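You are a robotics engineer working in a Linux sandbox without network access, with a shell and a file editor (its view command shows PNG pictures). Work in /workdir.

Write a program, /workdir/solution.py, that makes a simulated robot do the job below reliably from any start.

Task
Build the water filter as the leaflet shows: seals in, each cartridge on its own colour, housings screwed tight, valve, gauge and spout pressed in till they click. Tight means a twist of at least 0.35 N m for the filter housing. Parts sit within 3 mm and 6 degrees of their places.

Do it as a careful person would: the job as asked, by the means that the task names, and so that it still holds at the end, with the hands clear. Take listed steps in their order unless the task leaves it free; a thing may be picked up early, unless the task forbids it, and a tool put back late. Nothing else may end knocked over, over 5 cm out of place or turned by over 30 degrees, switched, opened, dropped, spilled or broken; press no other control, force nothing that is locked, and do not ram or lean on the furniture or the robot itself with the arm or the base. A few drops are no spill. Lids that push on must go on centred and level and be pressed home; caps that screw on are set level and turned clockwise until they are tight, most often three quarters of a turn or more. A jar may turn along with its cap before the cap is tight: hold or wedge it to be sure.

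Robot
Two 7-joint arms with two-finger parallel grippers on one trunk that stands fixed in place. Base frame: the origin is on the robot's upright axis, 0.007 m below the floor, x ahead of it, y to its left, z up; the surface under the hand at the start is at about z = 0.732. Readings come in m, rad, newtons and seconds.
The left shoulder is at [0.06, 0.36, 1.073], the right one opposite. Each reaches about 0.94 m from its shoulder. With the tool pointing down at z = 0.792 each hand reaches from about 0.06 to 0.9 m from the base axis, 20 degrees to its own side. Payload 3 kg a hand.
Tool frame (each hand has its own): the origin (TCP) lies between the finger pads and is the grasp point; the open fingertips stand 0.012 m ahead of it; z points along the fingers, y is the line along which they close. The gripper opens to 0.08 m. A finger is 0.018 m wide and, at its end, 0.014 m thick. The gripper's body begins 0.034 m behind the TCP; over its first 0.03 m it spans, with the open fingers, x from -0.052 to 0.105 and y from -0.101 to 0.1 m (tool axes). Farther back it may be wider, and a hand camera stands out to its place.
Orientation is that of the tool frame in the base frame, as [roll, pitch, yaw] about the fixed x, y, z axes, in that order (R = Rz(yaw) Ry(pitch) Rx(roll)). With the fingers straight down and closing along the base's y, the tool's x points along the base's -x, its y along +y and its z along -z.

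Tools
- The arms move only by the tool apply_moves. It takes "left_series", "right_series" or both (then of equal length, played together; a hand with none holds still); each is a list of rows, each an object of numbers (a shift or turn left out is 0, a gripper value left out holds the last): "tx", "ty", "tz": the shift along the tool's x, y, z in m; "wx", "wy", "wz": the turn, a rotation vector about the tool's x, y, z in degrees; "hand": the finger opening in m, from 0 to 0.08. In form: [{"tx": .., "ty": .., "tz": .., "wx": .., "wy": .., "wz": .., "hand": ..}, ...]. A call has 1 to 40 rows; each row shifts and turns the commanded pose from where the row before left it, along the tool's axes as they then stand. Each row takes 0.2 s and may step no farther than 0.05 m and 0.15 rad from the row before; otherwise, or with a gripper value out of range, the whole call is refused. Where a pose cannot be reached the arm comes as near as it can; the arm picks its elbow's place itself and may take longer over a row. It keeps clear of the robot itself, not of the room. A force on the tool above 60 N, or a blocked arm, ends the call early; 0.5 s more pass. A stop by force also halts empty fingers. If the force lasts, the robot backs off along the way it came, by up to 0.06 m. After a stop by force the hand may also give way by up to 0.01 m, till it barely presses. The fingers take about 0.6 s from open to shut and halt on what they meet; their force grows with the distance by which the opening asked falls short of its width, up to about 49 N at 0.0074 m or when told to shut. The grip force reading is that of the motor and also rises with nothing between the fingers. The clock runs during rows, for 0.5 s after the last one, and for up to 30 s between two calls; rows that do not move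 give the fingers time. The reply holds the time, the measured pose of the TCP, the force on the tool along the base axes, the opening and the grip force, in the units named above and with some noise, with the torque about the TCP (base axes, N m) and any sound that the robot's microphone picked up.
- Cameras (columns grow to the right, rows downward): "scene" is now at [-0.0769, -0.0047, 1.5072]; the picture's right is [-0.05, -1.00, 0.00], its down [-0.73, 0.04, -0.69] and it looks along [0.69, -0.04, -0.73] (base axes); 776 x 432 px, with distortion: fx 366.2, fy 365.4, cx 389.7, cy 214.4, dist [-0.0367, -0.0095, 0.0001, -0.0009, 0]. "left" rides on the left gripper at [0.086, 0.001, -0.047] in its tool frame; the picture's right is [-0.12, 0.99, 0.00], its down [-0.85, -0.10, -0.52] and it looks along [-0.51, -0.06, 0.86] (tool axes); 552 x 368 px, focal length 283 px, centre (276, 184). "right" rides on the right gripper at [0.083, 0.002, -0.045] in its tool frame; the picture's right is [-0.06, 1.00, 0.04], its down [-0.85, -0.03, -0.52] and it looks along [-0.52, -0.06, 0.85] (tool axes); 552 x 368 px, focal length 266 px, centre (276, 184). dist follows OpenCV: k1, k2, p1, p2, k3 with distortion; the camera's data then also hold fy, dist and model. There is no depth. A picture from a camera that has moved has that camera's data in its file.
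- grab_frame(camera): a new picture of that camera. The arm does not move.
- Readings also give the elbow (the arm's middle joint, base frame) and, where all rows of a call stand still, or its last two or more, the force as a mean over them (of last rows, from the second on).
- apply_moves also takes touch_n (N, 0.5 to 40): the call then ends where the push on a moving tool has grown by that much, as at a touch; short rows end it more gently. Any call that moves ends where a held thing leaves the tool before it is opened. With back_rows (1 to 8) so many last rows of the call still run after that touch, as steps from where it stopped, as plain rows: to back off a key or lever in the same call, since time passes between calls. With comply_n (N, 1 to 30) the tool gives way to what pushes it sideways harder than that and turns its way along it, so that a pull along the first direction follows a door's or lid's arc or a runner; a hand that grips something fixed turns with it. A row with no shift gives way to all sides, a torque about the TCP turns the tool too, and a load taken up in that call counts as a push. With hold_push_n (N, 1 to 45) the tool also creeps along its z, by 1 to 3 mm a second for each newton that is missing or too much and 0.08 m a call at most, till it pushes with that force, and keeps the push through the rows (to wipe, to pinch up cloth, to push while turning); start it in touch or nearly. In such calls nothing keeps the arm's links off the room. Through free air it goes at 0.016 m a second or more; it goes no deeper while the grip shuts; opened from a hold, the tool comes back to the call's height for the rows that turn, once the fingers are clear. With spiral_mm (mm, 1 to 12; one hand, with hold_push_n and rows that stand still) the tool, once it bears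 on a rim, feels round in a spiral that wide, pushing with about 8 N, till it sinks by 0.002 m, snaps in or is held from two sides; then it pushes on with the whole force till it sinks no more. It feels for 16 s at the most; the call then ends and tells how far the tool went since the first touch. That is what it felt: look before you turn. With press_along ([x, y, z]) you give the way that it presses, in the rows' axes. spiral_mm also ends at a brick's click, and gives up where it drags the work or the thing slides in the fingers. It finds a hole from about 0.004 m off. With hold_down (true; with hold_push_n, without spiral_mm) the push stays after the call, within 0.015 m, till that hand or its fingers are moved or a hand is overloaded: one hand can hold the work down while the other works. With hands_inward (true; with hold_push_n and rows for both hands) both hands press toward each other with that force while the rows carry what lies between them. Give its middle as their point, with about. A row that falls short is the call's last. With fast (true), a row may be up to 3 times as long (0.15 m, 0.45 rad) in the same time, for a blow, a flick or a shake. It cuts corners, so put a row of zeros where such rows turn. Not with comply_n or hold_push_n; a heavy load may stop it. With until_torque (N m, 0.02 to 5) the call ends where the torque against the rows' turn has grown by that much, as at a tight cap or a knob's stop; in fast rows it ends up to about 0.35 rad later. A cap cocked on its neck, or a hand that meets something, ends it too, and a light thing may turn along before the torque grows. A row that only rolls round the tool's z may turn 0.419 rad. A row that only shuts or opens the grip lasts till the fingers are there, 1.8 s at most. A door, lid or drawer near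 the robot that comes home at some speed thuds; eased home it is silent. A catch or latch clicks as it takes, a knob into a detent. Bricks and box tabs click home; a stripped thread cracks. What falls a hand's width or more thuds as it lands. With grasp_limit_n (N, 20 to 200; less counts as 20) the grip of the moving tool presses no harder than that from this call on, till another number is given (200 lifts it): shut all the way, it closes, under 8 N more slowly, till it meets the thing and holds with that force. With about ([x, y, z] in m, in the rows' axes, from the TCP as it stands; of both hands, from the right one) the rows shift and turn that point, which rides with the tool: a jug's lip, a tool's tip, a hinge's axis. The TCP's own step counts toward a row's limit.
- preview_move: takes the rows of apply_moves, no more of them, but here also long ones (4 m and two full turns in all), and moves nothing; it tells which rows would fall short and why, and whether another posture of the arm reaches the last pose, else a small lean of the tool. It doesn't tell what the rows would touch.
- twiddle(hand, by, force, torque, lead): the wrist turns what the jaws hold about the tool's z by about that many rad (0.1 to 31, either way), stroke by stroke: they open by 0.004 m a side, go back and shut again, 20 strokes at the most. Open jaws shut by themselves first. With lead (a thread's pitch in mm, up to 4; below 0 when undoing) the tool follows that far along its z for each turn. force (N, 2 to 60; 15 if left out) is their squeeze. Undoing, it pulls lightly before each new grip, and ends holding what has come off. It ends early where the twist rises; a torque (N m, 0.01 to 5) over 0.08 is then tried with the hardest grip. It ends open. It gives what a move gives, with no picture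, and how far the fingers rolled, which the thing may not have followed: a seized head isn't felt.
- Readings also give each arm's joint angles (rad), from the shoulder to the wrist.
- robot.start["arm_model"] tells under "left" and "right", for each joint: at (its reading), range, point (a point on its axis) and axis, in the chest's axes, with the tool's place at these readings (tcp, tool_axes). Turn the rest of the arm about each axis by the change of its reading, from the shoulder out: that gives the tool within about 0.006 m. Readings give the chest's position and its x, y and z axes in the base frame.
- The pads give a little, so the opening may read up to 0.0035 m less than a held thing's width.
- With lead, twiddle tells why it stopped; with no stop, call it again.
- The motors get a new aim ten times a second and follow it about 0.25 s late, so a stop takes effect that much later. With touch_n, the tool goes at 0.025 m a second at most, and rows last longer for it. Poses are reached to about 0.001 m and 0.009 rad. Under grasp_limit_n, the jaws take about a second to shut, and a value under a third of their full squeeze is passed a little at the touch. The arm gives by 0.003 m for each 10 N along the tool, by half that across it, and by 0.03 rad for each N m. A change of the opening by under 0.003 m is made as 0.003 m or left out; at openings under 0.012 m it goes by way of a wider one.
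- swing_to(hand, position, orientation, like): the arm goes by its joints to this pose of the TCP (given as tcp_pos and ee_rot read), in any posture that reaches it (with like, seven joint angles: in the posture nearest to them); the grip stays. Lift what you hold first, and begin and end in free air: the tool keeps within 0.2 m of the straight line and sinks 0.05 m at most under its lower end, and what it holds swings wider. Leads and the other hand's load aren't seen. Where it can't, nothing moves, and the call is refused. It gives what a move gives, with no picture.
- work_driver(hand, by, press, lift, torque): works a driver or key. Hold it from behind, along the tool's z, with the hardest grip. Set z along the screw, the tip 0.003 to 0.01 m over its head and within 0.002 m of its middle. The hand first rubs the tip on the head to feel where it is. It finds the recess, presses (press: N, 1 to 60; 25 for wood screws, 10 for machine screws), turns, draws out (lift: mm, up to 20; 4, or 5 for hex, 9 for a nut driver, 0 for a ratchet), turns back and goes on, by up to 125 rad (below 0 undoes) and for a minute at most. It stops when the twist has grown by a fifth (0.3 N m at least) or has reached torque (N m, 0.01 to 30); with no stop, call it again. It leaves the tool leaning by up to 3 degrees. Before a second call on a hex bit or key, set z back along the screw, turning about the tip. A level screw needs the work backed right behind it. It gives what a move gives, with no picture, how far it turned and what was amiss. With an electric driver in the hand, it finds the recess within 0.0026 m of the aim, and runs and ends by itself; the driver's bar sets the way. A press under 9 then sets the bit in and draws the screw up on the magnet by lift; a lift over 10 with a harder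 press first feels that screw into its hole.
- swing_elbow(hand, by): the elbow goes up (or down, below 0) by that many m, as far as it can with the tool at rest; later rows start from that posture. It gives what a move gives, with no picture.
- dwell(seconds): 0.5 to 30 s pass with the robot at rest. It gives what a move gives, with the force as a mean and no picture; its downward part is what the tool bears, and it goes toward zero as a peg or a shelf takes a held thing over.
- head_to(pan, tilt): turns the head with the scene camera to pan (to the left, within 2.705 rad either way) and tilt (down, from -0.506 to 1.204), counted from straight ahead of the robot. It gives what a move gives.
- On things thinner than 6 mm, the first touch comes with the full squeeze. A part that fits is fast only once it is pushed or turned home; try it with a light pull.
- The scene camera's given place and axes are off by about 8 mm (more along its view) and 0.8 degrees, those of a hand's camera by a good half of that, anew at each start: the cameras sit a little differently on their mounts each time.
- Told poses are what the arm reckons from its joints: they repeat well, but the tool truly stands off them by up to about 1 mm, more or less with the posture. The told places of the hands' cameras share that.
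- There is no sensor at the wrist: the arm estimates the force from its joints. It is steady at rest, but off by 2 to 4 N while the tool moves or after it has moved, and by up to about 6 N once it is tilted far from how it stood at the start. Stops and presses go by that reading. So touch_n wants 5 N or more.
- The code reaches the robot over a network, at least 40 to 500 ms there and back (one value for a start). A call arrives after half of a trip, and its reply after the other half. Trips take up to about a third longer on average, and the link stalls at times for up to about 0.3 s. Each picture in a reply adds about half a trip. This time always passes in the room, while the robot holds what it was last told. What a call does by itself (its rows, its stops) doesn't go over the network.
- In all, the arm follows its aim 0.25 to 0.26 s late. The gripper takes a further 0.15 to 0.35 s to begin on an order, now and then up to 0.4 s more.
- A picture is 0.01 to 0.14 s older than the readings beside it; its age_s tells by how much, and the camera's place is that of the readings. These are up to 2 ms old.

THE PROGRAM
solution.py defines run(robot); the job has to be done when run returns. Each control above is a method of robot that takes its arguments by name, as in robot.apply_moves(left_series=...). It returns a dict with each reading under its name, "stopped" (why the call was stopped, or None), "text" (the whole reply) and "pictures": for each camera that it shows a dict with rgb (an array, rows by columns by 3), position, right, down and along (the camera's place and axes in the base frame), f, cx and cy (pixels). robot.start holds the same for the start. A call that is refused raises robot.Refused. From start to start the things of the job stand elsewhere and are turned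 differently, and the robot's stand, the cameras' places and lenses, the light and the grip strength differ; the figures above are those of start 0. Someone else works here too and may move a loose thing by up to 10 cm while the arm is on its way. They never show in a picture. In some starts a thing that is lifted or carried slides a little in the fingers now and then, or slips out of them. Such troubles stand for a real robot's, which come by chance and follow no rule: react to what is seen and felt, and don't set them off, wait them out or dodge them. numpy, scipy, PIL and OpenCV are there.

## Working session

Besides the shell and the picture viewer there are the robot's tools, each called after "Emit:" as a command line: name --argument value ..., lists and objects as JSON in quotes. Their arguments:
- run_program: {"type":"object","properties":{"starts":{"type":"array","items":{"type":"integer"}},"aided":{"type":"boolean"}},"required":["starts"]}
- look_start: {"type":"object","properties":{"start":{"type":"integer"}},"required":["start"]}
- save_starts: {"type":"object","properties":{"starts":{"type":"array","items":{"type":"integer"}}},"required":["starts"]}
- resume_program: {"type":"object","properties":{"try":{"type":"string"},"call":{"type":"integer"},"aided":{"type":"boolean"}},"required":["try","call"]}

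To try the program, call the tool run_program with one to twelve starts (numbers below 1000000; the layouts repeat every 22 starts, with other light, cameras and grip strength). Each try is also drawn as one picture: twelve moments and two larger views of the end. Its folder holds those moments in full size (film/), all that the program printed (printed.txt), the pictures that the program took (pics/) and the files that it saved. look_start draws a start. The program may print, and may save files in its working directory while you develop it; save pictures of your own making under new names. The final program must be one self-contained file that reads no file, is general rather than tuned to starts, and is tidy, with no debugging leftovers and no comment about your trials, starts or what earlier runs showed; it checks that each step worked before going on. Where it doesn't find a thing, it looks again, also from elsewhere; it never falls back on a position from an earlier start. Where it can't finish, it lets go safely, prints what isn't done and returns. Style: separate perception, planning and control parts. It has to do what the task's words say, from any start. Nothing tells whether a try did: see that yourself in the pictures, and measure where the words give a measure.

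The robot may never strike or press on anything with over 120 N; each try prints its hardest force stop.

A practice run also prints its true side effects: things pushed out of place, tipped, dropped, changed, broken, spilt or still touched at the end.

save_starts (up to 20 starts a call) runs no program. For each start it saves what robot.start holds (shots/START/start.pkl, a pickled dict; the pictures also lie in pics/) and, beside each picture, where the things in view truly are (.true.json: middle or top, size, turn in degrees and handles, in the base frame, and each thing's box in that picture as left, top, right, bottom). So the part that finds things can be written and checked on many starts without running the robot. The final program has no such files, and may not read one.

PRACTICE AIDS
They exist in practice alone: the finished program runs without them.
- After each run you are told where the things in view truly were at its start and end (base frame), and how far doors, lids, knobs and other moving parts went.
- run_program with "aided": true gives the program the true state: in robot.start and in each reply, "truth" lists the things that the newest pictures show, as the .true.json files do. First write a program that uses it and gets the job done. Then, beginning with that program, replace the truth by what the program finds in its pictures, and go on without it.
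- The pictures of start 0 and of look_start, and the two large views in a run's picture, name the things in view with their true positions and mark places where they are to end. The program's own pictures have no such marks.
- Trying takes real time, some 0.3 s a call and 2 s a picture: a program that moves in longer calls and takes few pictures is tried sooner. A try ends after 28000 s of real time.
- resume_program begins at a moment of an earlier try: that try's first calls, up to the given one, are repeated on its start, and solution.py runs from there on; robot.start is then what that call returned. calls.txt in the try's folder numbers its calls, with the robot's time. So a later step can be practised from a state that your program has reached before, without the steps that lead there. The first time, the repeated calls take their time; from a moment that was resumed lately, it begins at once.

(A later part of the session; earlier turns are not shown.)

```bash
cd /workdir && cat src/a_geom.py src/b_models.py
```

```text
"""Builds the water filter: seals, cartridges, housings, then valve, gauge and spout.

The file has five parts: geometry, models, perception, planning and control.
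Lengths are in metres and angles in radians. A pose is a 4 x 4 matrix; most helpers also take stacks of them.
"""
import heapq
import itertools
from dataclasses import dataclass, field
from functools import cached_property

import cv2
import numpy as np
from scipy import ndimage
from scipy.spatial.transform import Rotation

# ======================================================================================
# Geometry
# ======================================================================================

EX, EY, EZ = np.eye(3)
MM = 0.001
DEG = np.pi / 180
HANDS = ("left", "right")


def mm(*values):
    return np.array(values, float) * MM


def norm(v):
    return np.sqrt(np.einsum("...i,...i", v, v))


def unit(v):
    v = np.asarray(v, float)
    return v / np.maximum(norm(v), 1e-12)[..., None]


def wrap(angle):
    return (angle + np.pi) % (2 * np.pi) - np.pi


def circle(count):
    return np.arange(count) * 2 * np.pi / count


def other(hand):
    return HANDS[1 - HANDS.index(hand)]


def rotation(vector):
    vector = np.array(vector, float)
    return Rotation.from_rotvec(vector.reshape(-1, 3)).as_matrix().reshape(vector.shape + (3,))


def rotvec(matrix):
    return Rotation.from_matrix(np.array(matrix)).as_rotvec()


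def about(axis, angles):
    """Rotation matrices about one unit axis."""
    cross = np.cross(np.eye(3), axis)
    angles = np.asarray(angles, float)[..., None, None]
    return np.eye(3) + np.sin(angles) * cross + (1 - np.cos(angles)) * (cross @ cross)


def pose(position=(0, 0, 0), axes=np.eye(3)):
    position = np.asarray(position, float)
    result = np.zeros(np.broadcast_shapes(position.shape[:-1], axes.shape[:-2]) + (4, 4))
    result[..., :3, :3], result[..., :3, 3], result[..., 3, 3] = axes, position, 1
    return result


def pose_from_axes(position, axes):
    """A pose from a position and three roughly orthogonal unit axes."""
    return pose(position, Rotation.from_matrix(np.transpose(axes)).as_matrix())


def turned(axis, angles):
    return pose(axes=about(axis, angles))


def flat_pose(x, y, z, yaw=0.0):
    return pose(np.stack(np.broadcast_arrays(x, y, z), -1), about(EZ, yaw))


def shifted(frame, offset):
    return pose(offset) @ frame


def backed(tool, distance):
    """The tool's pose drawn back along its fingers."""
    return tool @ pose(-distance * EZ)


def place(frame):
    return frame[..., :3, 3]


def inverse(frame):
    axes = np.swapaxes(frame[..., :3, :3], -1, -2)
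    return pose(-np.einsum("...ij,...j->...i", axes, place(frame)), axes)


def apply(frame, points):
    """Points carried by a pose; a stack of poses gives one set of points for each."""
    moved = np.asarray(points) @ np.swapaxes(frame[..., :3, :3], -1, -2)
    return moved + (place(frame) if frame.ndim == 2 else place(frame)[..., None, :])


def axes_along(z):
    """Right-handed axes with the given z."""
    z = unit(z)
    x = unit(np.cross(np.where(np.abs(z[..., 1:2]) < 0.9, EY, EX), z))
    return np.stack([x, np.cross(z, x), z], -1)


def heading(angle):
    return np.stack([np.cos(angle), np.sin(angle), np.zeros_like(angle)], -1)


def bearing(vector):
    return np.arctan2(vector[..., 1], vector[..., 0])


def angle_between(a, b):
    return np.arccos(np.clip(np.einsum("...i,...i", unit(a), unit(b)), -1, 1))


def angle_about(axis, u, v):
    """The turn about the axis that brings u over v."""
    return np.arctan2(np.cross(u, v) @ axis, np.einsum("...i,...i", u, v) - (u @ axis) * (v @ axis))


def blend(a, b, share):
    """The poses that lie the given shares of the way from a to b."""
    share = np.asarray(share, float)[..., None]
    axes = rotation(share * rotvec(b[:3, :3] @ a[:3, :3].T)) @ a[:3, :3]
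    return pose(place(a) + share * (place(b) - place(a)), axes)


def gap(a, b):
    """Distance and angle between two poses."""
    return norm(place(a) - place(b)), norm(rotvec(np.swapaxes(a[..., :3, :3], -1, -2) @ b[..., :3, :3]))


def slab(origin, direction, half):
    """Ray parameters at which rays enter and leave the space between -half and half."""
    direction = np.where(np.abs(direction) < 1e-12, 1e-12, direction)
    a, b = (-half - origin) / direction, (half - origin) / direction
    return np.minimum(a, b), np.maximum(a, b)


def pipe(origin, direction, radius):
    """Ray parameters at which rays enter and leave an endless cylinder round z."""
    a = np.maximum((direction[..., :2] ** 2).sum(-1), 1e-12)
    b = (origin[..., :2] * direction[..., :2]).sum(-1)
    root = b * b - a * ((origin[..., :2] ** 2).sum(-1) - radius ** 2)
    span = np.sqrt(np.maximum(root, 0))
    return np.where(root > 0, (-b - span) / a, np.inf), np.where(root > 0, (-b + span) / a, -np.inf)


def spread(half, spacing):
    """Evenly spaced values from -half to half."""
    return np.linspace(-half, half, int(np.ceil(2 * half / spacing - 1e-9)) + 1)


def centres(half, step):
    """Middles of the equal pieces, about a step long, into which -half .. half is cut."""
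    count = max(1, int(2 * half / step))
    return ((np.arange(count) + 0.5) / count * 2 - 1) * half


class Solid:
    """A simple body with its own frame and a colour's name. Balls are rows of x, y, z and radius."""

    def __init__(self, frame, colour):
        self.frame, self.local, self.colour = frame, inverse(frame), colour

    def first_hit(self, origin, direction, shrink=0.0):
        """Ray parameter of the first hit, or infinity."""
        return self.hit(apply(self.local, origin), direction @ self.local[:3, :3].T, shrink)

    def distance(self, points):
        return self.local_distance(apply(self.local, points))

    def contour(self, eye, step):
        """Points and tangents of the edges and outlines that may show from the eye."""
        points, tangents = self.local_contour(apply(self.local, eye), step)
        return apply(self.frame, points), tangents @ self.frame[:3, :3].T

    def balls(self):
        """Balls that roughly fill the body."""
        points, radius = self.local_balls()
        return np.column_stack([apply(self.frame, points), np.full(len(points), radius)])


class Cylinder(Solid):
    def __init__(self, start, end, radius, colour, bore=0.0, rims=(-1, 1)):
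        start, end = np.asarray(start, float), np.asarray(end, float)
        super().__init__(pose((start + end) / 2, axes_along(end - start)), colour)
        self.half, self.radius, self.bore, self.rims = norm(end - start) / 2, radius, bore, rims

    def hit(self, origin, direction, shrink):
        near, far = pipe(origin, direction, self.radius - shrink)
        low, high = slab(origin[..., 2], direction[..., 2], self.half - shrink)
        near, far = np.maximum(np.maximum(near, low), 0), np.minimum(far, high)
        if self.bore:
            enter, leave = pipe(origin, direction, self.bore + shrink)
            near = np.where((enter <= near) & (near < leave), leave, near)
        return np.where(near < far, near, np.inf)

    def local_distance(self, points):
        out = np.hypot(points[..., 0], points[..., 1])
        radial = np.maximum(out - self.radius, self.bore - out) if self.bore else out - self.radius
        axial = np.abs(points[..., 2]) - self.half
        return np.hypot(np.maximum(radial, 0), np.maximum(axial, 0)) + np.minimum(np.maximum(radial, axial), 0)

    def local_contour(self, eye, step):
        points, tangents = [np.zeros((0, 3))], [np.zeros((0, 3))]
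        for radius, side in itertools.product(filter(None, (self.radius, self.bore)), self.rims):
            angles = circle(max(8, int(2 * np.pi * radius / step)))
            points.append(radius * heading(angles) + side * self.half * EZ)
            tangents.append(heading(angles + np.pi / 2))
        out = np.hypot(eye[0], eye[1])
        for side in (-1, 1) if out > self.radius else ():
            edge = self.radius * heading(bearing(eye) + side * np.arccos(self.radius / out))
            points.append(edge + centres(self.half, step)[:, None] * EZ)
            tangents.append(np.tile(EZ, (len(points[-1]), 1)))
        return np.vstack(points), np.vstack(tangents)

    def local_balls(self):
        radius = min(self.radius, max(self.half, 4 * MM))
        ring = (self.radius - radius) * heading(circle(8 if self.radius > radius else 1))
        heights = spread(max(self.half - 0.6 * radius, 0), max(radius, 10 * MM))
        return (ring + heights[:, None, None] * EZ).reshape(-1, 3), radius


class Box(Solid):
    def __init__(self, low, high, colour, frame=np.eye(4)):
        low, high = np.asarray(low, float), np.asarray(high, float)
        super().__init__(frame @ pose((low + high) / 2), colour)
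        self.half = np.abs(high - low) / 2

    def hit(self, origin, direction, shrink):
        near, far = slab(origin, direction, self.half - shrink)
        near, far = np.maximum(near.max(-1), 0), far.min(-1)
        return np.where(near < far, near, np.inf)

    def local_distance(self, points):
        out = np.abs(points) - self.half
        return norm(np.maximum(out, 0)) + np.minimum(out.max(-1), 0)

    def local_contour(self, eye, step):
        points, tangents = [], []
        for axis, a, b in itertools.product(range(3), (-1, 1), (-1, 1)):
            along, first, second = np.roll(np.eye(3), -axis, axis=0)
            points.append((a * first + b * second) * self.half + centres(self.half[axis], step)[:, None] * along)
            tangents.append(np.tile(along, (len(points[-1]), 1)))
        return np.vstack(points), np.vstack(tangents)

    def local_balls(self):
        radius = self.half.min()
        lines = [spread(half - radius, max(2 * radius, 10 * MM)) for half in self.half]
        return np.array(list(itertools.product(*lines))), radius


def carried(frame, balls):
    """Balls carried by a pose or a stack of poses."""
    points = apply(frame, balls[..., :3])
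    return np.concatenate([points, np.broadcast_to(balls[..., 3:], points.shape[:-1] + (1,))], -1)


def ball_gap(a, b):
    """Least gap between two sets of balls; either may be a stack of sets."""
    square = (a[..., :3] ** 2).sum(-1)[..., None] + (b[..., :3] ** 2).sum(-1)[..., None, :]
    square -= 2 * a[..., :3] @ np.swapaxes(b[..., :3], -1, -2)
    return (np.sqrt(np.maximum(square, 0)) - a[..., 3:] - b[..., None, :, 3]).min((-1, -2))


def hidden_by_balls(eye, points, balls):
    """Tells for each point whether a ball lies between it and the eye (one eye, or one for each point)."""
    ray = points - eye
    length = norm(ray)[..., None]
    to_ball = balls[:, :3] - np.asarray(eye)[..., None, :]
    along = np.clip((to_ball @ ray[..., None])[..., 0] / length, 0, length)
    return ((to_ball ** 2).sum(-1) - 2 * along * (to_ball @ ray[..., None])[..., 0] / length + along ** 2
            < balls[:, 3] ** 2).any(-1)


# ======================================================================================
# Models: the robot
# ======================================================================================

MAX_OPENING = 80 * MM


def ball_grid(xs, ys, zs, radius):
    return mm(*[(x, y, z, radius) for x in xs for y in ys for z in zs])


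# In the tool's frame; the finger's y counts outward from the face of its pad.
FINGER_BALLS = np.vstack([ball_grid((-6.5, 6.5), (2.5, 11.5), (9.5, -3.5), 2.5), ball_grid((-2, 2), (7,), (4,), 7),
                          ball_grid((-3, 3), (13,), (-11,), 7), ball_grid((-3, 3), (17,), (-20, -28), 8)])
CAMERA_BALLS = mm((93, 0, -66, 25), (68, 0, -79, 11), (50, 0, -87, 11))
PALM_BALLS = np.vstack([ball_grid((-9, 9), np.linspace(-92, 92, 11), (-46,), 13),
                        ball_grid((0,), np.linspace(-80, 80, 7), (-68, -93), 26),
                        ball_grid((-42,), (-6, 6), (-55, -73), 14), ball_grid((-22, 22), (-22, 22), (-124,), 20),
                        ball_grid((0,), (-70, 70), (-133,), 27), ball_grid((0,), (0,), (-100,), 34),
                        ball_grid((0,), (0,), (-150, -180, -210, -240), 52)])
TRUNK_BALLS = np.vstack([ball_grid((0,), (-120, 120), (700, 850, 1000), 170), ball_grid((-50,), (0,), (1250, 1450), 150)])


def finger_balls(opening):
    """Both fingers' balls in the tool's frame, for one opening or an array of them."""
    one = FINGER_BALLS + np.asarray(opening)[..., None, None] * np.array([0, 0.5, 0, 0])
    return np.concatenate([one, one * (1, -1, 1, 1)], -2)


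def hand_balls(opening):
    fingers = finger_balls(opening)
    rigid = np.vstack([PALM_BALLS, CAMERA_BALLS])
    return np.concatenate([fingers, np.broadcast_to(rigid, fingers.shape[:-2] + rigid.shape)], -2)


class Arm:
    """Kinematics of one arm, as a product of turns about its joints' axes."""

    SWIVELS = np.array([0, 4, -4, 10, -10, 18, -18, 28, -28, 40, -40, 55, -55, 75, -75, 100, -100, 135, -135, 180]) * DEG
    LEVERS = np.array([0.75, 0.75, 0.5, 0.55, 0.25, 0.25, 0.12])
    STRAIGHT_ELBOW = 0.47

    def __init__(self, start, hand):
        model = start["arm_model"][hand]
        chest = pose_from_axes(start["chest position"], start["chest axes"])
        self.zero, self.limits = np.array(model["at"]), np.array(model["range"])
        self.points, self.axes = apply(chest, model["point"]), unit(np.array(model["axis"]) @ chest[:3, :3].T)
        self.zero_tool = chest @ pose_from_axes(model["tcp"], model["tool_axes"])
        self.shoulder, elbow, wrist = self.points[[1, 3, 5]]
        forearm = self.axes[4] * np.sign(self.axes[4] @ (wrist - elbow))
        upper = self.points[2] - self.shoulder
        self.links = [(1, self.shoulder + share * upper, 0.085) for share in (0, 0.3, 0.6)]
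        self.links += [(2, self.shoulder + 0.85 * upper, 0.075)]
        self.links += [(2, elbow + side * self.axes[3], 0.075) for side in (-0.055, 0.055)]
        self.links += [(3, wrist - back * forearm, 0.072) for back in (0.33, 0.28, 0.22)]
        self.links += [(4, wrist - back * forearm + side * self.axes[5], radius)
                       for back, radius in ((0.16, 0.045), (0.11, 0.04), (0.06, 0.04), (0, 0.06)) for side in (-0.075, 0.075)]
        self.links += [(5, wrist, 0.062)]

    def frames(self, joints):
        """How each link has moved from the model's posture."""
        frame, result = np.eye(4), []
        for axis, point, angle in zip(self.axes, self.points, np.moveaxis(joints - self.zero, -1, 0)):
            axes = about(axis, angle)
            frame = frame @ pose(point - axes @ point, axes)
            result.append(frame)
        return result

    def tool(self, joints):
        return self.frames(joints)[-1] @ self.zero_tool

    def shape(self, joints):
        """The tool's pose and the balls of the links."""
        frames = self.frames(joints)
        balls = [carried(frames[link], np.array([[*point, radius]])) for link, point, radius in self.links]
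        return frames[-1] @ self.zero_tool, np.concatenate(balls, -2)

    def turn_pair(self, first, u, v):
        """Both pairs of angles by which two neighbouring joints bring u onto v; NaN where there are none."""
        a, b = self.axes[first], self.axes[first + 1]
        rest = (u * u).sum(-1) - (v @ a) ** 2 - (u @ b) ** 2
        across = np.sqrt(np.where(rest > -1e-6, np.maximum(rest, 0), np.nan))[..., None] * np.cross(a, b)
        middle = (v @ a)[..., None] * a + (u @ b)[..., None] * b + np.stack([across, -across])
        return angle_about(a, middle, v), angle_about(b, u, middle)

    def solve(self, tools):
        """Postures for a stack of poses: one for each swivel of the elbow and each branch, NaN where none exists."""
        axes, points = self.axes, self.points
        moves = tools @ inverse(self.zero_tool)
        shoulder = apply(inverse(moves), self.shoulder[None])[:, 0] - points[6]
        roll = angle_about(axes[6], shoulder, points[5] - points[6])[:, None] + self.SWIVELS
        seen = (about(axes[6], roll) @ shoulder[:, None, :, None])[..., 0] + points[6] - points[5]
        upper, fore = self.shoulder - points[3], points[5] - points[3]
        cosine = (upper @ upper + fore @ fore - (seen * seen).sum(-1)) / (2 * norm(upper) * norm(fore))
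        bent = angle_about(axes[3], fore, upper)
        elbow = bent - np.sign(bent) * np.arccos(np.where(np.abs(cosine) < 1, cosine, np.nan))
        twist, bend = self.turn_pair(4, seen, about(axes[3], -elbow) @ upper - fore)
        result = np.full((2,) + twist.shape + (7,), np.nan)
        index = np.nonzero(np.isfinite(twist))
        outer = [elbow[index[1:]], twist[index], bend[index], roll[index[1:]]]
        inner = moves[index[1], :3, :3]
        for axis, angle in zip(axes[:2:-1], outer[::-1]):
            inner = inner @ about(axis, -angle)
        pan, lift = self.inner_pair(inner @ axes[2])
        swivel = angle_about(axes[2], axes[3],
                             (about(axes[1], -lift) @ about(axes[0], -pan) @ (inner @ axes[3])[..., None])[..., 0])
        result[(slice(None),) + index] = np.stack(np.broadcast_arrays(pan, lift, swivel, *outer), -1)
        middle = self.limits.mean(1)
        result = middle + wrap(result + self.zero - middle)
        return np.moveaxis(result, 2, 0).reshape(len(tools), -1, 7)

    def inner_pair(self, upper_arm):
        return self.turn_pair(0, np.broadcast_to(self.axes[2], upper_arm.shape), upper_arm)

    def strain(self, joints):
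        """How awkward postures are; infinite at the joints' limits and for a straight arm."""
        room = np.minimum(joints - self.limits[:, 0], self.limits[:, 1] - joints)
        room[..., 3] = np.minimum(room[..., 3], joints[..., 3] - self.STRAIGHT_ELBOW)
        cost = 0.2 * joints[..., 0] ** 2 + 0.25 * joints[..., 2] ** 2 + 0.12 * joints[..., 4] ** 2
        cost += 12 * (np.maximum(0.5 - room, 0) ** 2).sum(-1)
        return np.where(room.min(-1) > 0.14, cost, np.inf)

    def travel(self, a, b):
        """About how far the arm's farthest point goes between two postures."""
        return norm((a - b) * self.LEVERS)
```

```bash
cd /workdir && cat src/c_things.py src/f_world.py
```

```text
# ======================================================================================
# Models: the things
# ======================================================================================

DOWN = np.diag([-1.0, 1.0, -1.0, 1.0])


def post(z0, z1, radius, colour, x=0, y=0, bore=0, rims=(-1, 1)):
    """An upright cylinder, given in millimetres."""
    return Cylinder(mm(x, y, z0), mm(x, y, z1), radius * MM, colour, bore * MM, rims)


def lying(tilt, height, roll=0.0):
    """The pose of a thing that lies with its axis tipped towards +x and its origin at the given height."""
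    return pose(height * EZ) @ turned(EY, tilt) @ turned(EZ, roll)


@dataclass
class Grasp:
    frame: np.ndarray
    width: float
    opening: float
    cost: float = 0.0


def grasps_at(point, width, turns, tilts, backs=(0,), cost=0.0, play=9):
    """Grasps whose fingers close level round a point; in millimetres and degrees.

    At no turn they close along y. A tilt leans the hand away from the thing's z axis, and a back draws it off the point.
    """
    return [Grasp(backed(pose(mm(*point)) @ turned(EZ, turn * DEG) @ turned(EY, tilt * DEG) @ DOWN, back * MM),
                  width * MM, min((width + 2 * play) * MM, MAX_OPENING), cost + 0.1 * abs(tilt * DEG) + 0.04 * abs(back))
            for turn, tilt, back in itertools.product(turns, tilts, backs)]


def both_ways(*values):
    return sorted({sign * value for value in values for sign in (-1, 1)})


def wall_grasps():
    """Pinches on a seal's wall, with the lowest corner of the fingers level with its underside."""
    result = []
    for side, tilt in itertools.product((-1, 1), np.array(both_ways(0, 12, 24, 36)) * DEG):
        corner = 7 * np.tanh(tilt / (15 * DEG))
        height = 0.4 + (9 - abs(corner)) * abs(np.sin(tilt))
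        frame = pose(mm(0, side * 25.5, height)) @ turned(EY, tilt) @ DOWN @ pose(mm(corner, 0, -12))
        result.append(Grasp(frame, 6 * MM, 16 * MM, 4 * tilt ** 2))
    return result


@dataclass(eq=False)
class Kind:
    """What a thing looks like, how it may rest on the table and how it may be held. Its origin is at its foot."""
    name: str
    solids: list
    rests: list
    holds: list = field(default_factory=list)
    round: bool = False

    @cached_property
    def balls(self):
        return np.vstack([solid.balls() for solid in self.solids])

    @cached_property
    def middle(self):
        return (self.balls[:, :3].min(0) + self.balls[:, :3].max(0)) / 2

    @cached_property
    def reach(self):
        return (norm(self.balls[:, :3] - self.middle) + 1.5 * self.balls[:, 3]).max()

    def distance(self, points):
        return np.min([solid.distance(points) for solid in self.solids], axis=0)

    def room(self, balls):
        return (self.distance(balls[..., :3]) - balls[..., 3]).min(-1)

    @cached_property
    def grasps(self):
        """The holds at which nothing but the pads touches the thing."""
        return [grasp for grasp in self.holds
                if self.room(carried(grasp.frame, finger_balls(grasp.width + 3 * MM))) > -1.2 * MM
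                and self.room(carried(grasp.frame, np.vstack([PALM_BALLS, CAMERA_BALLS]))) > 3 * MM]

    def spins(self, frame, count=24):
        """All poses that mean the same for this kind."""
        return frame @ turned(EZ, circle(count if self.round else 1))


SOCKETS = {"white": mm(-86, 22, 0), "black": mm(0, 22, 0), "orange": mm(86, 22, 0)}
PORTS = {"valve": mm(-115, -44, 0), "gauge": mm(-43, -44, 0), "spout": mm(115, -44, 0)}
SOCKET_FLOOR, COLLAR_TOP, PORT_TOP, PORT_FLOOR = mm(28, 41, 44, 27)
THREAD_START, THREAD_END, THREAD_PITCH = mm(38, 32, 3)
REST_TOP, SEAL_HEIGHT, HOUSING_HEIGHT = mm(14, 4, 128)


def base_solids():
    solids = [Box(mm(-135, -64, 3), mm(135, 64, 25), "white")]
    for colour, (x, y, _) in SOCKETS.items():
        solids += [post(25, 41, 36, "white", x / MM, y / MM, bore=29.3, rims=(1,)), post(25, 47, 6, colour, x / MM, y / MM)]
    return solids + [post(25, 43, 10.5, colour, x / MM, y / MM, bore=5)
                     for colour, (x, y, _) in zip(("blue", "black", "metal"), PORTS.values())]


def spout_solids():
    bend = [mm(30 - 30 * np.cos(angle), 0, 121.5 + 30 * np.sin(angle)) for angle in np.linspace(0, np.pi, 9)]
    line = [mm(0, 0, 48), *bend, mm(60, 0, 113)]
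    return ([post(0, 18, 4.75, "metal"), post(18, 48, 9, "metal")]
            + [Cylinder(a, b, 4.5 * MM, "metal", rims=()) for a, b in zip(line, line[1:])])


def cartridge_kind(colour):
    tilts = both_ways(0, 15, 30, 45, 60, 90)
    return Kind(f"{colour} cartridge", [post(0, 100, 19.5, colour, bore=7)], [np.eye(4), lying(np.pi / 2, 19.5 * MM)],
                grasps_at((0, 0, 86), 39, (0,), tilts, play=12) + grasps_at((0, 0, 60), 39, (0,), tilts, cost=0.3, play=12)
                + grasps_at((0, 0, 35), 39, (0,), tilts, cost=0.5, play=12), round=True)


ALL_ROUND = range(0, 360, 15)
STEM_GRASPS = grasps_at((0, 0, 7), 9.5, range(0, 360, 30), both_ways(90, 135) + [180], backs=(3,), cost=0.3, play=7)
HOUSING_TILTS = both_ways(0, 15, 30, 45, 60, 75, 90)

BASE = Kind("base", base_solids(), [np.eye(4)],
            grasps_at((0, 22, 44), 72, [turn + flip for turn in both_ways(0, 15, 30, 45) for flip in (0, 180)],
                      both_ways(0, 12, 24, 36)))
SEAL = Kind("seal", [post(0, 4, 28.5, "red", bore=22.5)], [pose(REST_TOP * EZ), np.eye(4)], wall_grasps(), round=True)
CARTRIDGES = {colour: cartridge_kind(colour) for colour in SOCKETS}
HOUSING = Kind("housing", [post(108, 128, 29, "blue"), post(12, 15, 28.7, "blue", bore=27.5), post(0, 108, 28.5, "clear", rims=(-1,))],
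               [lying(np.pi / 2, 28.7 * MM), np.eye(4), lying(np.pi, HOUSING_HEIGHT)],
               grasps_at((0, 0, 119), 58, (0,), HOUSING_TILTS, play=11)
               + [grasp for height in (97, 75, 50) for grasp in
                  grasps_at((0, 0, height), 57.4, (0,), both_ways(75, 90), backs=(2, 7), cost=0.2, play=11)], round=True)
VALVE = Kind("valve", [post(0, 18, 4.75, "white"), post(18, 45, 9, "white"), Box(mm(-16, -3.5, 46), mm(7, 3.5, 53), "blue"),
                       Cylinder(mm(-24, 0, 35), mm(-7, 0, 35), 5.5 * MM, "white", rims=(-1,))],
             [lying(np.pi / 2, 9 * MM, side * np.pi / 2) for side in (-1, 1)] + [lying(np.pi / 2, 9 * MM)],
             grasps_at((0, 0, 33), 18, (0, 180), both_ways(0, 20, 35, 50, 65, 90), backs=(3, 8))
             + grasps_at((-7.5, 0, 35), 33, (90, 270), both_ways(0, 20, 35, 50, 65, 90), backs=(2, 5, 8), cost=0.1, play=7)
             + STEM_GRASPS + grasps_at((0, 0, 7), 9.5, (90, 270), both_ways(90), backs=(5,), cost=0.3, play=7))
GAUGE = Kind("gauge", [post(25, 43, 17, "black"), post(43, 43.5, 15.3, "white", rims=(1,)), post(0, 18, 4.75, "brass"),
                       post(18, 25, 7.6, "brass")],
             [lying(66 * DEG, 4.3 * MM), lying(np.pi / 2, 17 * MM), lying(np.pi, 43.5 * MM)],
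             grasps_at((0, 0, 35), 34, ALL_ROUND, both_ways(0, 20, 35, 50, 70, 90), backs=(3,)) + STEM_GRASPS)
SPOUT = Kind("spout", spout_solids(), [lying(np.pi / 2, 8 * MM, side * np.pi / 2) for side in (-1, 1)],
             grasps_at((0, 0, 127), 9, (0, 180), both_ways(0, 15, 30, 45))
             + grasps_at((0, 0, 110), 9, (0, 180), (-90, -75, -60, 60, 75, 90), cost=0.2)
             + grasps_at((0, 0, 34), 18, range(0, 360, 30), both_ways(75, 90, 110), backs=(5,), cost=0.2))
BLOCK = Kind("block", [Box(mm(-22, -100, 4), mm(22, 100, 22), "wood"), Box(mm(-30, -100, 0), mm(30, 100, 4), "wood")], [np.eye(4)])
REST = Kind("rest", [Box(mm(-125, -12.5, 0), mm(125, 12.5, 14), "wood")], [np.eye(4)])
UNSEEN = Kind("space not yet seen", [Box((0.22, -0.9, 0), (1.4, 0.9, 0.29), "clear")], [np.eye(4)])


@dataclass(eq=False)
class Thing:
    kind: Kind
    pose: np.ndarray

    @property
    def middle(self):
        return apply(self.pose, self.kind.middle)


class World:
    """What is known of the table and the things on it."""

    def __init__(self, table):
        self.table, self.things, self.clutter = table, [], None

    def ground_distance(self, points):
        """Distance from the table and from the low things on it that have no model."""
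        height = points[..., 2] - self.table
        return height if self.clutter is None else np.minimum(height, self.clutter.distance(points, height))

    def visible(self, points, eye, balls, slack=0.0003):
        """Tells for each point whether nothing known hides it from the eye; slack is the depth to which it may lie in a body."""
        seen = ~hidden_by_balls(eye, points, balls)
        start = points + slack * unit(eye - points)
        for thing in self.things:
            near = seen & hidden_by_balls(eye, start, np.array([[*thing.middle, thing.kind.reach]]))
            if near.any():
                local = inverse(thing.pose)
                origin, ray = apply(local, start[near]), (eye - start)[near] @ local[:3, :3].T
                hits = [solid.first_hit(origin, ray, 0.0003) for solid in thing.kind.solids if solid.colour != "clear"]
                seen[near] = np.all(np.array(hits) > 1, axis=0)
        return seen
```

```bash
cd /workdir && cat src/m_planning.py src/t_rig.py dev/x_survey.py
```

```text
# ======================================================================================
# Planning
# ======================================================================================

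FAR = 0.05
FINGERS = 2 * len(FINGER_BALLS)
APPROACH = 0.06
LIFT = 0.07


class Failure(Exception):
    """A step could not be planned or did not work."""


@dataclass
class Limb:
    """One arm as it stands: its joints, its tool's pose, its opening and what it holds."""
    arm: Arm
    joints: np.ndarray
    tool: np.ndarray
    opening: float
    load: Thing = None
    grasp: Grasp = None

    def carried_balls(self, opening=None):
        """Balls of the hand and its load, in the tool's frame."""
        balls = hand_balls(self.opening if opening is None else opening)
        return balls if self.load is None else np.vstack([balls, carried(inverse(self.grasp.frame), self.load.kind.balls)])

    def balls(self, joints=None):
        tool, links = self.arm.shape(self.joints if joints is None else joints)
        return np.concatenate([carried(tool, self.carried_balls()), links], -2)


@dataclass
class Stop:
    """A short straight path of the tool, with a posture for each of its poses."""
    hand: str
    tools: np.ndarray
    joints: np.ndarray
    cost: float


def crowding(room, least, ample):
    """The cost of having little room; infinite below the least."""
    return np.where(room < least, np.inf, 2.5 * np.clip((ample - room) / (ample - least), 0, 1) ** 2)


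class Planner:
    """Finds postures and ways for the arms among the things of a world."""

    def __init__(self, world, limbs):
        self.world, self.limbs, self.random = world, limbs, np.random.default_rng(0)

    def rooms(self, balls, skip=()):
        """The free room round each ball, as far as it matters."""
        flat = balls.reshape(-1, 4)
        room = np.minimum(self.world.ground_distance(flat[:, :3]) - flat[:, 3] + 1.5 * MM, FAR)
        loads = [limb.load for limb in self.limbs.values()]
        for thing in self.world.things:
            if thing not in skip and thing not in loads:
                near = np.nonzero(norm(flat[:, :3] - thing.middle) - flat[:, 3] < thing.kind.reach + FAR)[0]
                if len(near):
                    distance = thing.kind.distance(apply(inverse(thing.pose), flat[near, :3]))
                    room[near] = np.minimum(room[near], distance - flat[near, 3])
        return room.reshape(balls.shape[:-1])

    def hand_cost(self, tools, openings, skip=(), touched=()):
        """How tight it is for the hand along paths of poses (paths by poses); the fingers may meet what is touched."""
        balls = hand_balls(np.broadcast_to(openings, tools.shape[:-2]))
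        balls = np.concatenate([apply(tools, balls[..., :3]), balls[..., 3:]], -1)
        fingers = self.rooms(balls[..., :FINGERS, :], (*skip, *touched)).min((-1, -2))
        palm = self.rooms(balls[..., FINGERS:, :], skip).min((-1, -2))
        return 0.6 * crowding(fingers, 2.2 * MM, 7 * MM) + crowding(palm, 4 * MM, 18 * MM)

    def arm_room(self, hand, joints):
        """The room that the links have from the things, and the hand from the robot's own body."""
        tool, links = self.limbs[hand].arm.shape(joints)
        front = carried(tool, np.vstack([CAMERA_BALLS, PALM_BALLS[:22:3]]))
        own = np.minimum(ball_gap(front, links[..., :-3, :]), ball_gap(np.concatenate([front, links[..., 6:, :]], -2), TRUNK_BALLS))
        return np.minimum(self.rooms(links).min(-1), own + 0.01)

    def stops(self, hand, paths, costs, avoid=None, haste=0.1):
        """The best postures along each path of poses (paths by poses), and the costs with theirs added."""
        limb = self.limbs[hand]
        joints = np.full(paths.shape[:2] + (7,), np.nan)
        costs, live = np.array(costs, float), np.nonzero(np.isfinite(costs))[0]
        if not len(live):
            return joints, costs
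        options = limb.arm.solve(paths[live].reshape(-1, 4, 4)).reshape(len(live), paths.shape[1], -1, 7)
        strain = limb.arm.strain(options).max(1) + haste * np.nan_to_num(limb.arm.travel(options[:, 0], limb.joints))
        strain[~(np.abs(np.diff(options, axis=1)).max((1, 3), initial=0) < 0.9)] = np.inf
        extra = np.full(len(live), np.inf)
        for _ in range(3):
            best = strain.argmin(1)
            rows = np.nonzero(strain[np.arange(len(live)), best] < extra)[0]
            if not len(rows):
                break
            chosen = options[rows, :, best[rows]]
            room = self.arm_room(hand, chosen).min(-1)
            if avoid is not None:
                room = np.minimum(room, ball_gap(limb.balls(chosen), avoid).min(-1) - 0.01)
            total = strain[rows, best[rows]] + crowding(room, 0.004, 0.04)
            better = total < extra[rows]
            extra[rows[better]], joints[live[rows[better]]] = total[better], chosen[better]
            strain[rows] = np.where(limb.arm.travel(options[rows, 0], chosen[:, None, 0]) < 0.15, np.inf, strain[rows])
        costs[live] += extra
        return joints, costs

    def best_stop(self, hand, paths, costs, **options):
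        joints, costs = self.stops(hand, paths, costs, **options)
        best = costs.argmin()
        return Stop(hand, paths[best], joints[best], costs[best]) if np.isfinite(costs[best]) else None

    # ---- ways between postures

    def posture_room(self, hand, joints):
        limb = self.limbs[hand]
        balls = limb.balls(joints)
        room = np.minimum(self.rooms(balls).min(-1), self.arm_room(hand, joints) + 0.015)
        return np.minimum(room, ball_gap(balls, self.limbs[other(hand)].balls()) - 0.01)

    def route(self, hand, goal):
        """Postures that lead to the goal, joined by straight lines in the joints' space; None if there is no way."""
        arm, start = self.limbs[hand].arm, self.limbs[hand].joints
        ends = np.array([start, goal])
        end_rooms = self.posture_room(hand, ends)

        def free(joints):
            allowed = end_rooms - 0.003 + 0.1 * arm.travel(joints[:, None], ends)
            return self.posture_room(hand, joints) >= np.minimum(allowed.min(1), 0.03)

        def clear(a, b):
            shares = np.linspace(0, 1, int(arm.travel(a, b) / 0.012) + 3)[1:-1, None]
            return all(free(a + part * (b - a)).all() for part in (shares[2::5], shares) if len(part))

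        if clear(start, goal):
            return [goal]
        for count in (30, 120):
            nodes = self.via_postures(arm, start, goal, count)
            nodes = np.vstack([ends, nodes[free(nodes)]])
            way = lazy_path(arm.travel(nodes[:, None], nodes) + 0.15, lambda i, j: clear(nodes[i], nodes[j]))
            if way:
                return list(nodes[way[1:]])
        return None

    def via_postures(self, arm, start, goal, count):
        """Postures worth passing through: raised ones near the straight way, and scattered ones."""
        line = start + np.linspace(0, 1, 5)[:, None] * (goal - start)
        raised = np.vstack([line - lift * np.eye(7)[1] for lift in (0.12, 0.3, 0.55)])
        tools = arm.tool(np.array([start, goal]))
        away = [np.array([shifted(tool, height * EZ) for height in (0.05, 0.12, 0.22)] + [backed(tool, 0.08)]) for tool in tools]
        options = [arm.solve(poses) for poses in away]
        near = [option[np.nan_to_num(arm.travel(option, end), nan=9).argmin()] for group, end in zip(options, (start, goal))
                for option in group]
        loose = raised[self.random.integers(len(raised), size=count)]
        loose = loose + self.random.normal(size=(count, 7)) * (0.3, 0.2, 0.25, 0.3, 0.5, 0.4, 0.6)
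        nodes = np.vstack([raised, near, loose])
        return nodes[np.isfinite(arm.strain(nodes))]

    def rest_posture(self, hand):
        """The arm drawn aside, out of the other's way and out of the head camera's view."""
        side = 1 if hand == "left" else -1
        tools = np.array([[pose((x, side * 0.5, self.world.table + 0.44)) @ turned(EZ, yaw) @ DOWN]
                          for x in (0.3, 0.36) for yaw in (-1.2, 0, 1.2)])
        return self.best_stop(hand, tools, np.repeat([0.0, 0.3], 3), haste=0.5).joints[0]

    # ---- places to look from

    def viewpoint(self, hand, points, mount, distance=0.22, elevation=55 * DEG, unlike=(), unrolled=()):
        """A posture from which the hand's camera sees the points.

        The view is unlike the given directions, and the picture's right is unlike the unrolled ones.
        """
        limb, target = self.limbs[hand], np.mean(points, axis=0)
        sides = np.array([np.cos(up) * heading(azimuth) + np.sin(up) * EZ
                          for up in np.array([8, 22, 38, 54, 70]) * DEG for azimuth in circle(16)] + [EZ])
        ranges = distance * np.array([1, 1.25, 1.6, 2.1])
        sides, ranges = np.tile(sides, (len(ranges), 1)), np.repeat(ranges, len(sides))
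        eyes = target + ranges[:, None] * sides
        busy = self.limbs[other(hand)].balls()
        seen = np.mean([self.world.visible(np.tile(point, (len(eyes), 1)), eyes, busy, slack=0.02) for point in points], axis=0)
        costs = 2.5 * np.log(ranges / distance) + 1.2 * (np.arcsin(sides[:, 2]) - elevation) ** 2 + 6 * (1 - seen)
        for side in unlike:
            costs += 2.5 * (sides @ unit(side)) ** 4
        rolls = turned(EZ, circle(8))
        for batch in np.array_split(np.argsort(costs), 5):
            tools = (pose(eyes[batch], axes_along(-sides[batch]))[:, None] @ rolls @ inverse(mount)).reshape(-1, 1, 4, 4)
            balls = carried(tools[:, 0], limb.carried_balls())
            room = np.minimum(self.rooms(balls).min(-1), ball_gap(balls, busy) - 0.02)
            total = np.repeat(costs[batch], len(rolls)) + crowding(room, 0.018, 0.045)
            for right in unrolled:
                total += 2.5 * np.maximum(tools[:, 0, :3, 1] @ right, 0) ** 2
            stop = self.best_stop(hand, tools, total, avoid=busy, haste=0.8)
            if stop:
                return stop
        return None


def lazy_path(lengths, clear):
    """The shortest path from node 0 to node 1, asking as few edges as needed whether they are clear."""
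    queue, done = [(lengths[0, 1], 0.0, [0])], set()
    for _ in range(400):
        while queue and queue[0][2][-1] in done:
            heapq.heappop(queue)
        if not queue:
            break
        _, length, way = heapq.heappop(queue)
        if len(way) > 1 and not clear(*way[-2:]):
            continue
        if way[-1] == 1:
            return way
        done.add(way[-1])
        for node in set(range(len(lengths))) - done:
            total = length + lengths[way[-1], node]
            heapq.heappush(queue, (total + lengths[node, 1] * (node != 1), total, way + [node]))
    return None


# ======================================================================================
# Control
# ======================================================================================

ROW_SHIFT, ROW_TURN, ROW_ROLL, CALL_ROWS = 0.045, 0.14, 0.41, 40


def plain(values):
    return [float(value) for value in values]


def row(shift=(0, 0, 0), turn=(0, 0, 0)):
    return dict(zip(("tx", "ty", "tz", "wx", "wy", "wz"), plain([*shift, *np.degrees(turn)])))


def rows_between(start, end, step=ROW_SHIFT):
    distance, angle = gap(start, end)
    poses = blend(start, end, np.linspace(0, 1, int(max(distance / step, angle / ROW_TURN)) + 2))
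    return [row(place(move), rotvec(move[:3, :3])) for move in inverse(poses[:-1]) @ poses[1:]]


class Rig:
    """The robot's controls in terms of poses; keeps the limbs up to date with every reply."""

    def __init__(self, robot):
        self.robot = robot
        self.limbs = {hand: Limb(Arm(robot.start, hand), None, None, 0.0) for hand in HANDS}
        self.note(robot.start)
        self.aims = {hand: limb.tool for hand, limb in self.limbs.items()}

    def note(self, reply):
        self.reply = reply
        for hand, limb in self.limbs.items():
            limb.joints, limb.opening = np.array(reply[f"{hand}_joint angles"]), reply[f"{hand}_width"]
            limb.tool = pose(reply[f"{hand}_tcp_pos"], Rotation.from_euler("xyz", reply[f"{hand}_ee_rot"]).as_matrix())
            if limb.load:
                limb.load.pose = limb.tool @ inverse(limb.grasp.frame)

    def force(self, hand):
        return np.array(self.reply[f"{hand}_contact_force"])

    def torque(self, hand):
        return np.array(self.reply[f"{hand}_ft_torque"])

    def heard(self, *words):
        sounds = [line for line in self.reply["text"].lower().splitlines() if "heard" in line]
        return any(word in line for word in words for line in sounds)

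    def call(self, name, **arguments):
        try:
            self.note(getattr(self.robot, name)(**arguments))
        except self.robot.Refused as refusal:
            raise Failure(f"{name} was refused: {refusal}") from None
        return self.reply["stopped"]

    def swing(self, hand, joints, tool=None):
        """Goes to a posture by the joints, in pieces short enough for the tool to keep to the planned way."""
        limb = self.limbs[hand]
        way = place(limb.arm.tool(limb.joints + np.linspace(0, 1, 9)[:, None] * (joints - limb.joints)))
        chord = unit(way[-1] - way[0])
        if norm(np.cross(way - way[0], chord)).max() > 0.12 or way[:, 2].min() < min(way[0, 2], way[-1, 2]) - 0.03:
            self.swing(hand, (limb.joints + joints) / 2)
            return self.swing(hand, joints, tool)
        tool = limb.arm.tool(joints) if tool is None else tool
        stopped = self.call("swing_to", hand=hand, position=plain(place(tool)), like=plain(joints),
                            orientation=plain(Rotation.from_matrix(tool[:3, :3]).as_euler("xyz")))
        self.aims[hand] = limb.tool if stopped else tool
        if stopped:
            raise Failure(f"the {hand} arm was stopped on its way: {stopped}")

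    def play(self, hand, rows, **options):
        """Runs rows and tells why they were stopped, if they were."""
        for first in range(0, len(rows), CALL_ROWS):
            if self.call("apply_moves", **{f"{hand}_series": rows[first:first + CALL_ROWS]}, **options):
                break
        return self.reply["stopped"]

    def line(self, hand, goal, step=ROW_SHIFT, **options):
        """Moves the tool straight to a pose and tells why it was stopped, if it was."""
        stopped = self.play(hand, rows_between(self.aims[hand], goal, step), **options)
        self.aims[hand] = self.limbs[hand].tool if stopped or "hold_push_n" in options else goal
        return stopped

    def grip(self, hand, opening, **options):
        self.play(hand, [{"hand": float(np.clip(opening, 0, MAX_OPENING))}], **options)
        return self.limbs[hand].opening

    def picture(self, camera):
        return self.robot.grab_frame(camera=camera)["pictures"][camera]
import pickle,time
V=False
def run(robot):
    t0=time.time()
    rig=Rig(robot); w=World(.732); w.things.append(Thing(UNSEEN,pose(.732*EZ))); P=Planner(w,rig.limbs); out=[]; mounts={}; truth={}
    for h in HANDS:
        c=robot.start['pictures'][h]; mounts[h]=inverse(rig.limbs[h].tool)@pose_from_axes(c['position'],[c['right'],c['down'],c['along']])
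        T=rig.aims[h]
        if T[2,3]<1.09: rig.line(h,shifted(T,(1.09-T[2,3])*EZ))
    def go(h,q):
        for v in P.route(h,q): rig.swing(h,v)
    def snap(c):
        r=robot.grab_frame(camera=c); out.append((c,r['pictures'][c],{h:(l.joints,l.tool,l.opening) for h,l in rig.limbs.items()}))
        for t in r.get('truth',[]): truth[(t['name'],tuple(np.round(t['centre'],2)))]=t
    park={}
    for h in HANDS:
        park[h]=P.rest_posture(h); go(h,park[h])
    snap('scene')
    for h,s in (('left',1),('right',-1)):
        for x,y in ((.45,.36),(.8,.36),(.8,.1),(.45,.1)):
            st=P.viewpoint(h,[[x,s*y-.04,.73]],mounts[h],.43,85*DEG); go(h,st.joints[0]); snap(h); V and print(h,place(st.tools[0]@mounts[h]),st.joints[0],st.cost)
        go(h,park[h])
    start={k:v for k,v in robot.start.items() if k!='pictures'}
    pickle.dump(dict(start=start,views=out,truth=list(truth.values()),mounts=mounts),open('survey.pkl','wb'))
    print('real',round(time.time()-t0),'sim',rig.reply['t'])
```

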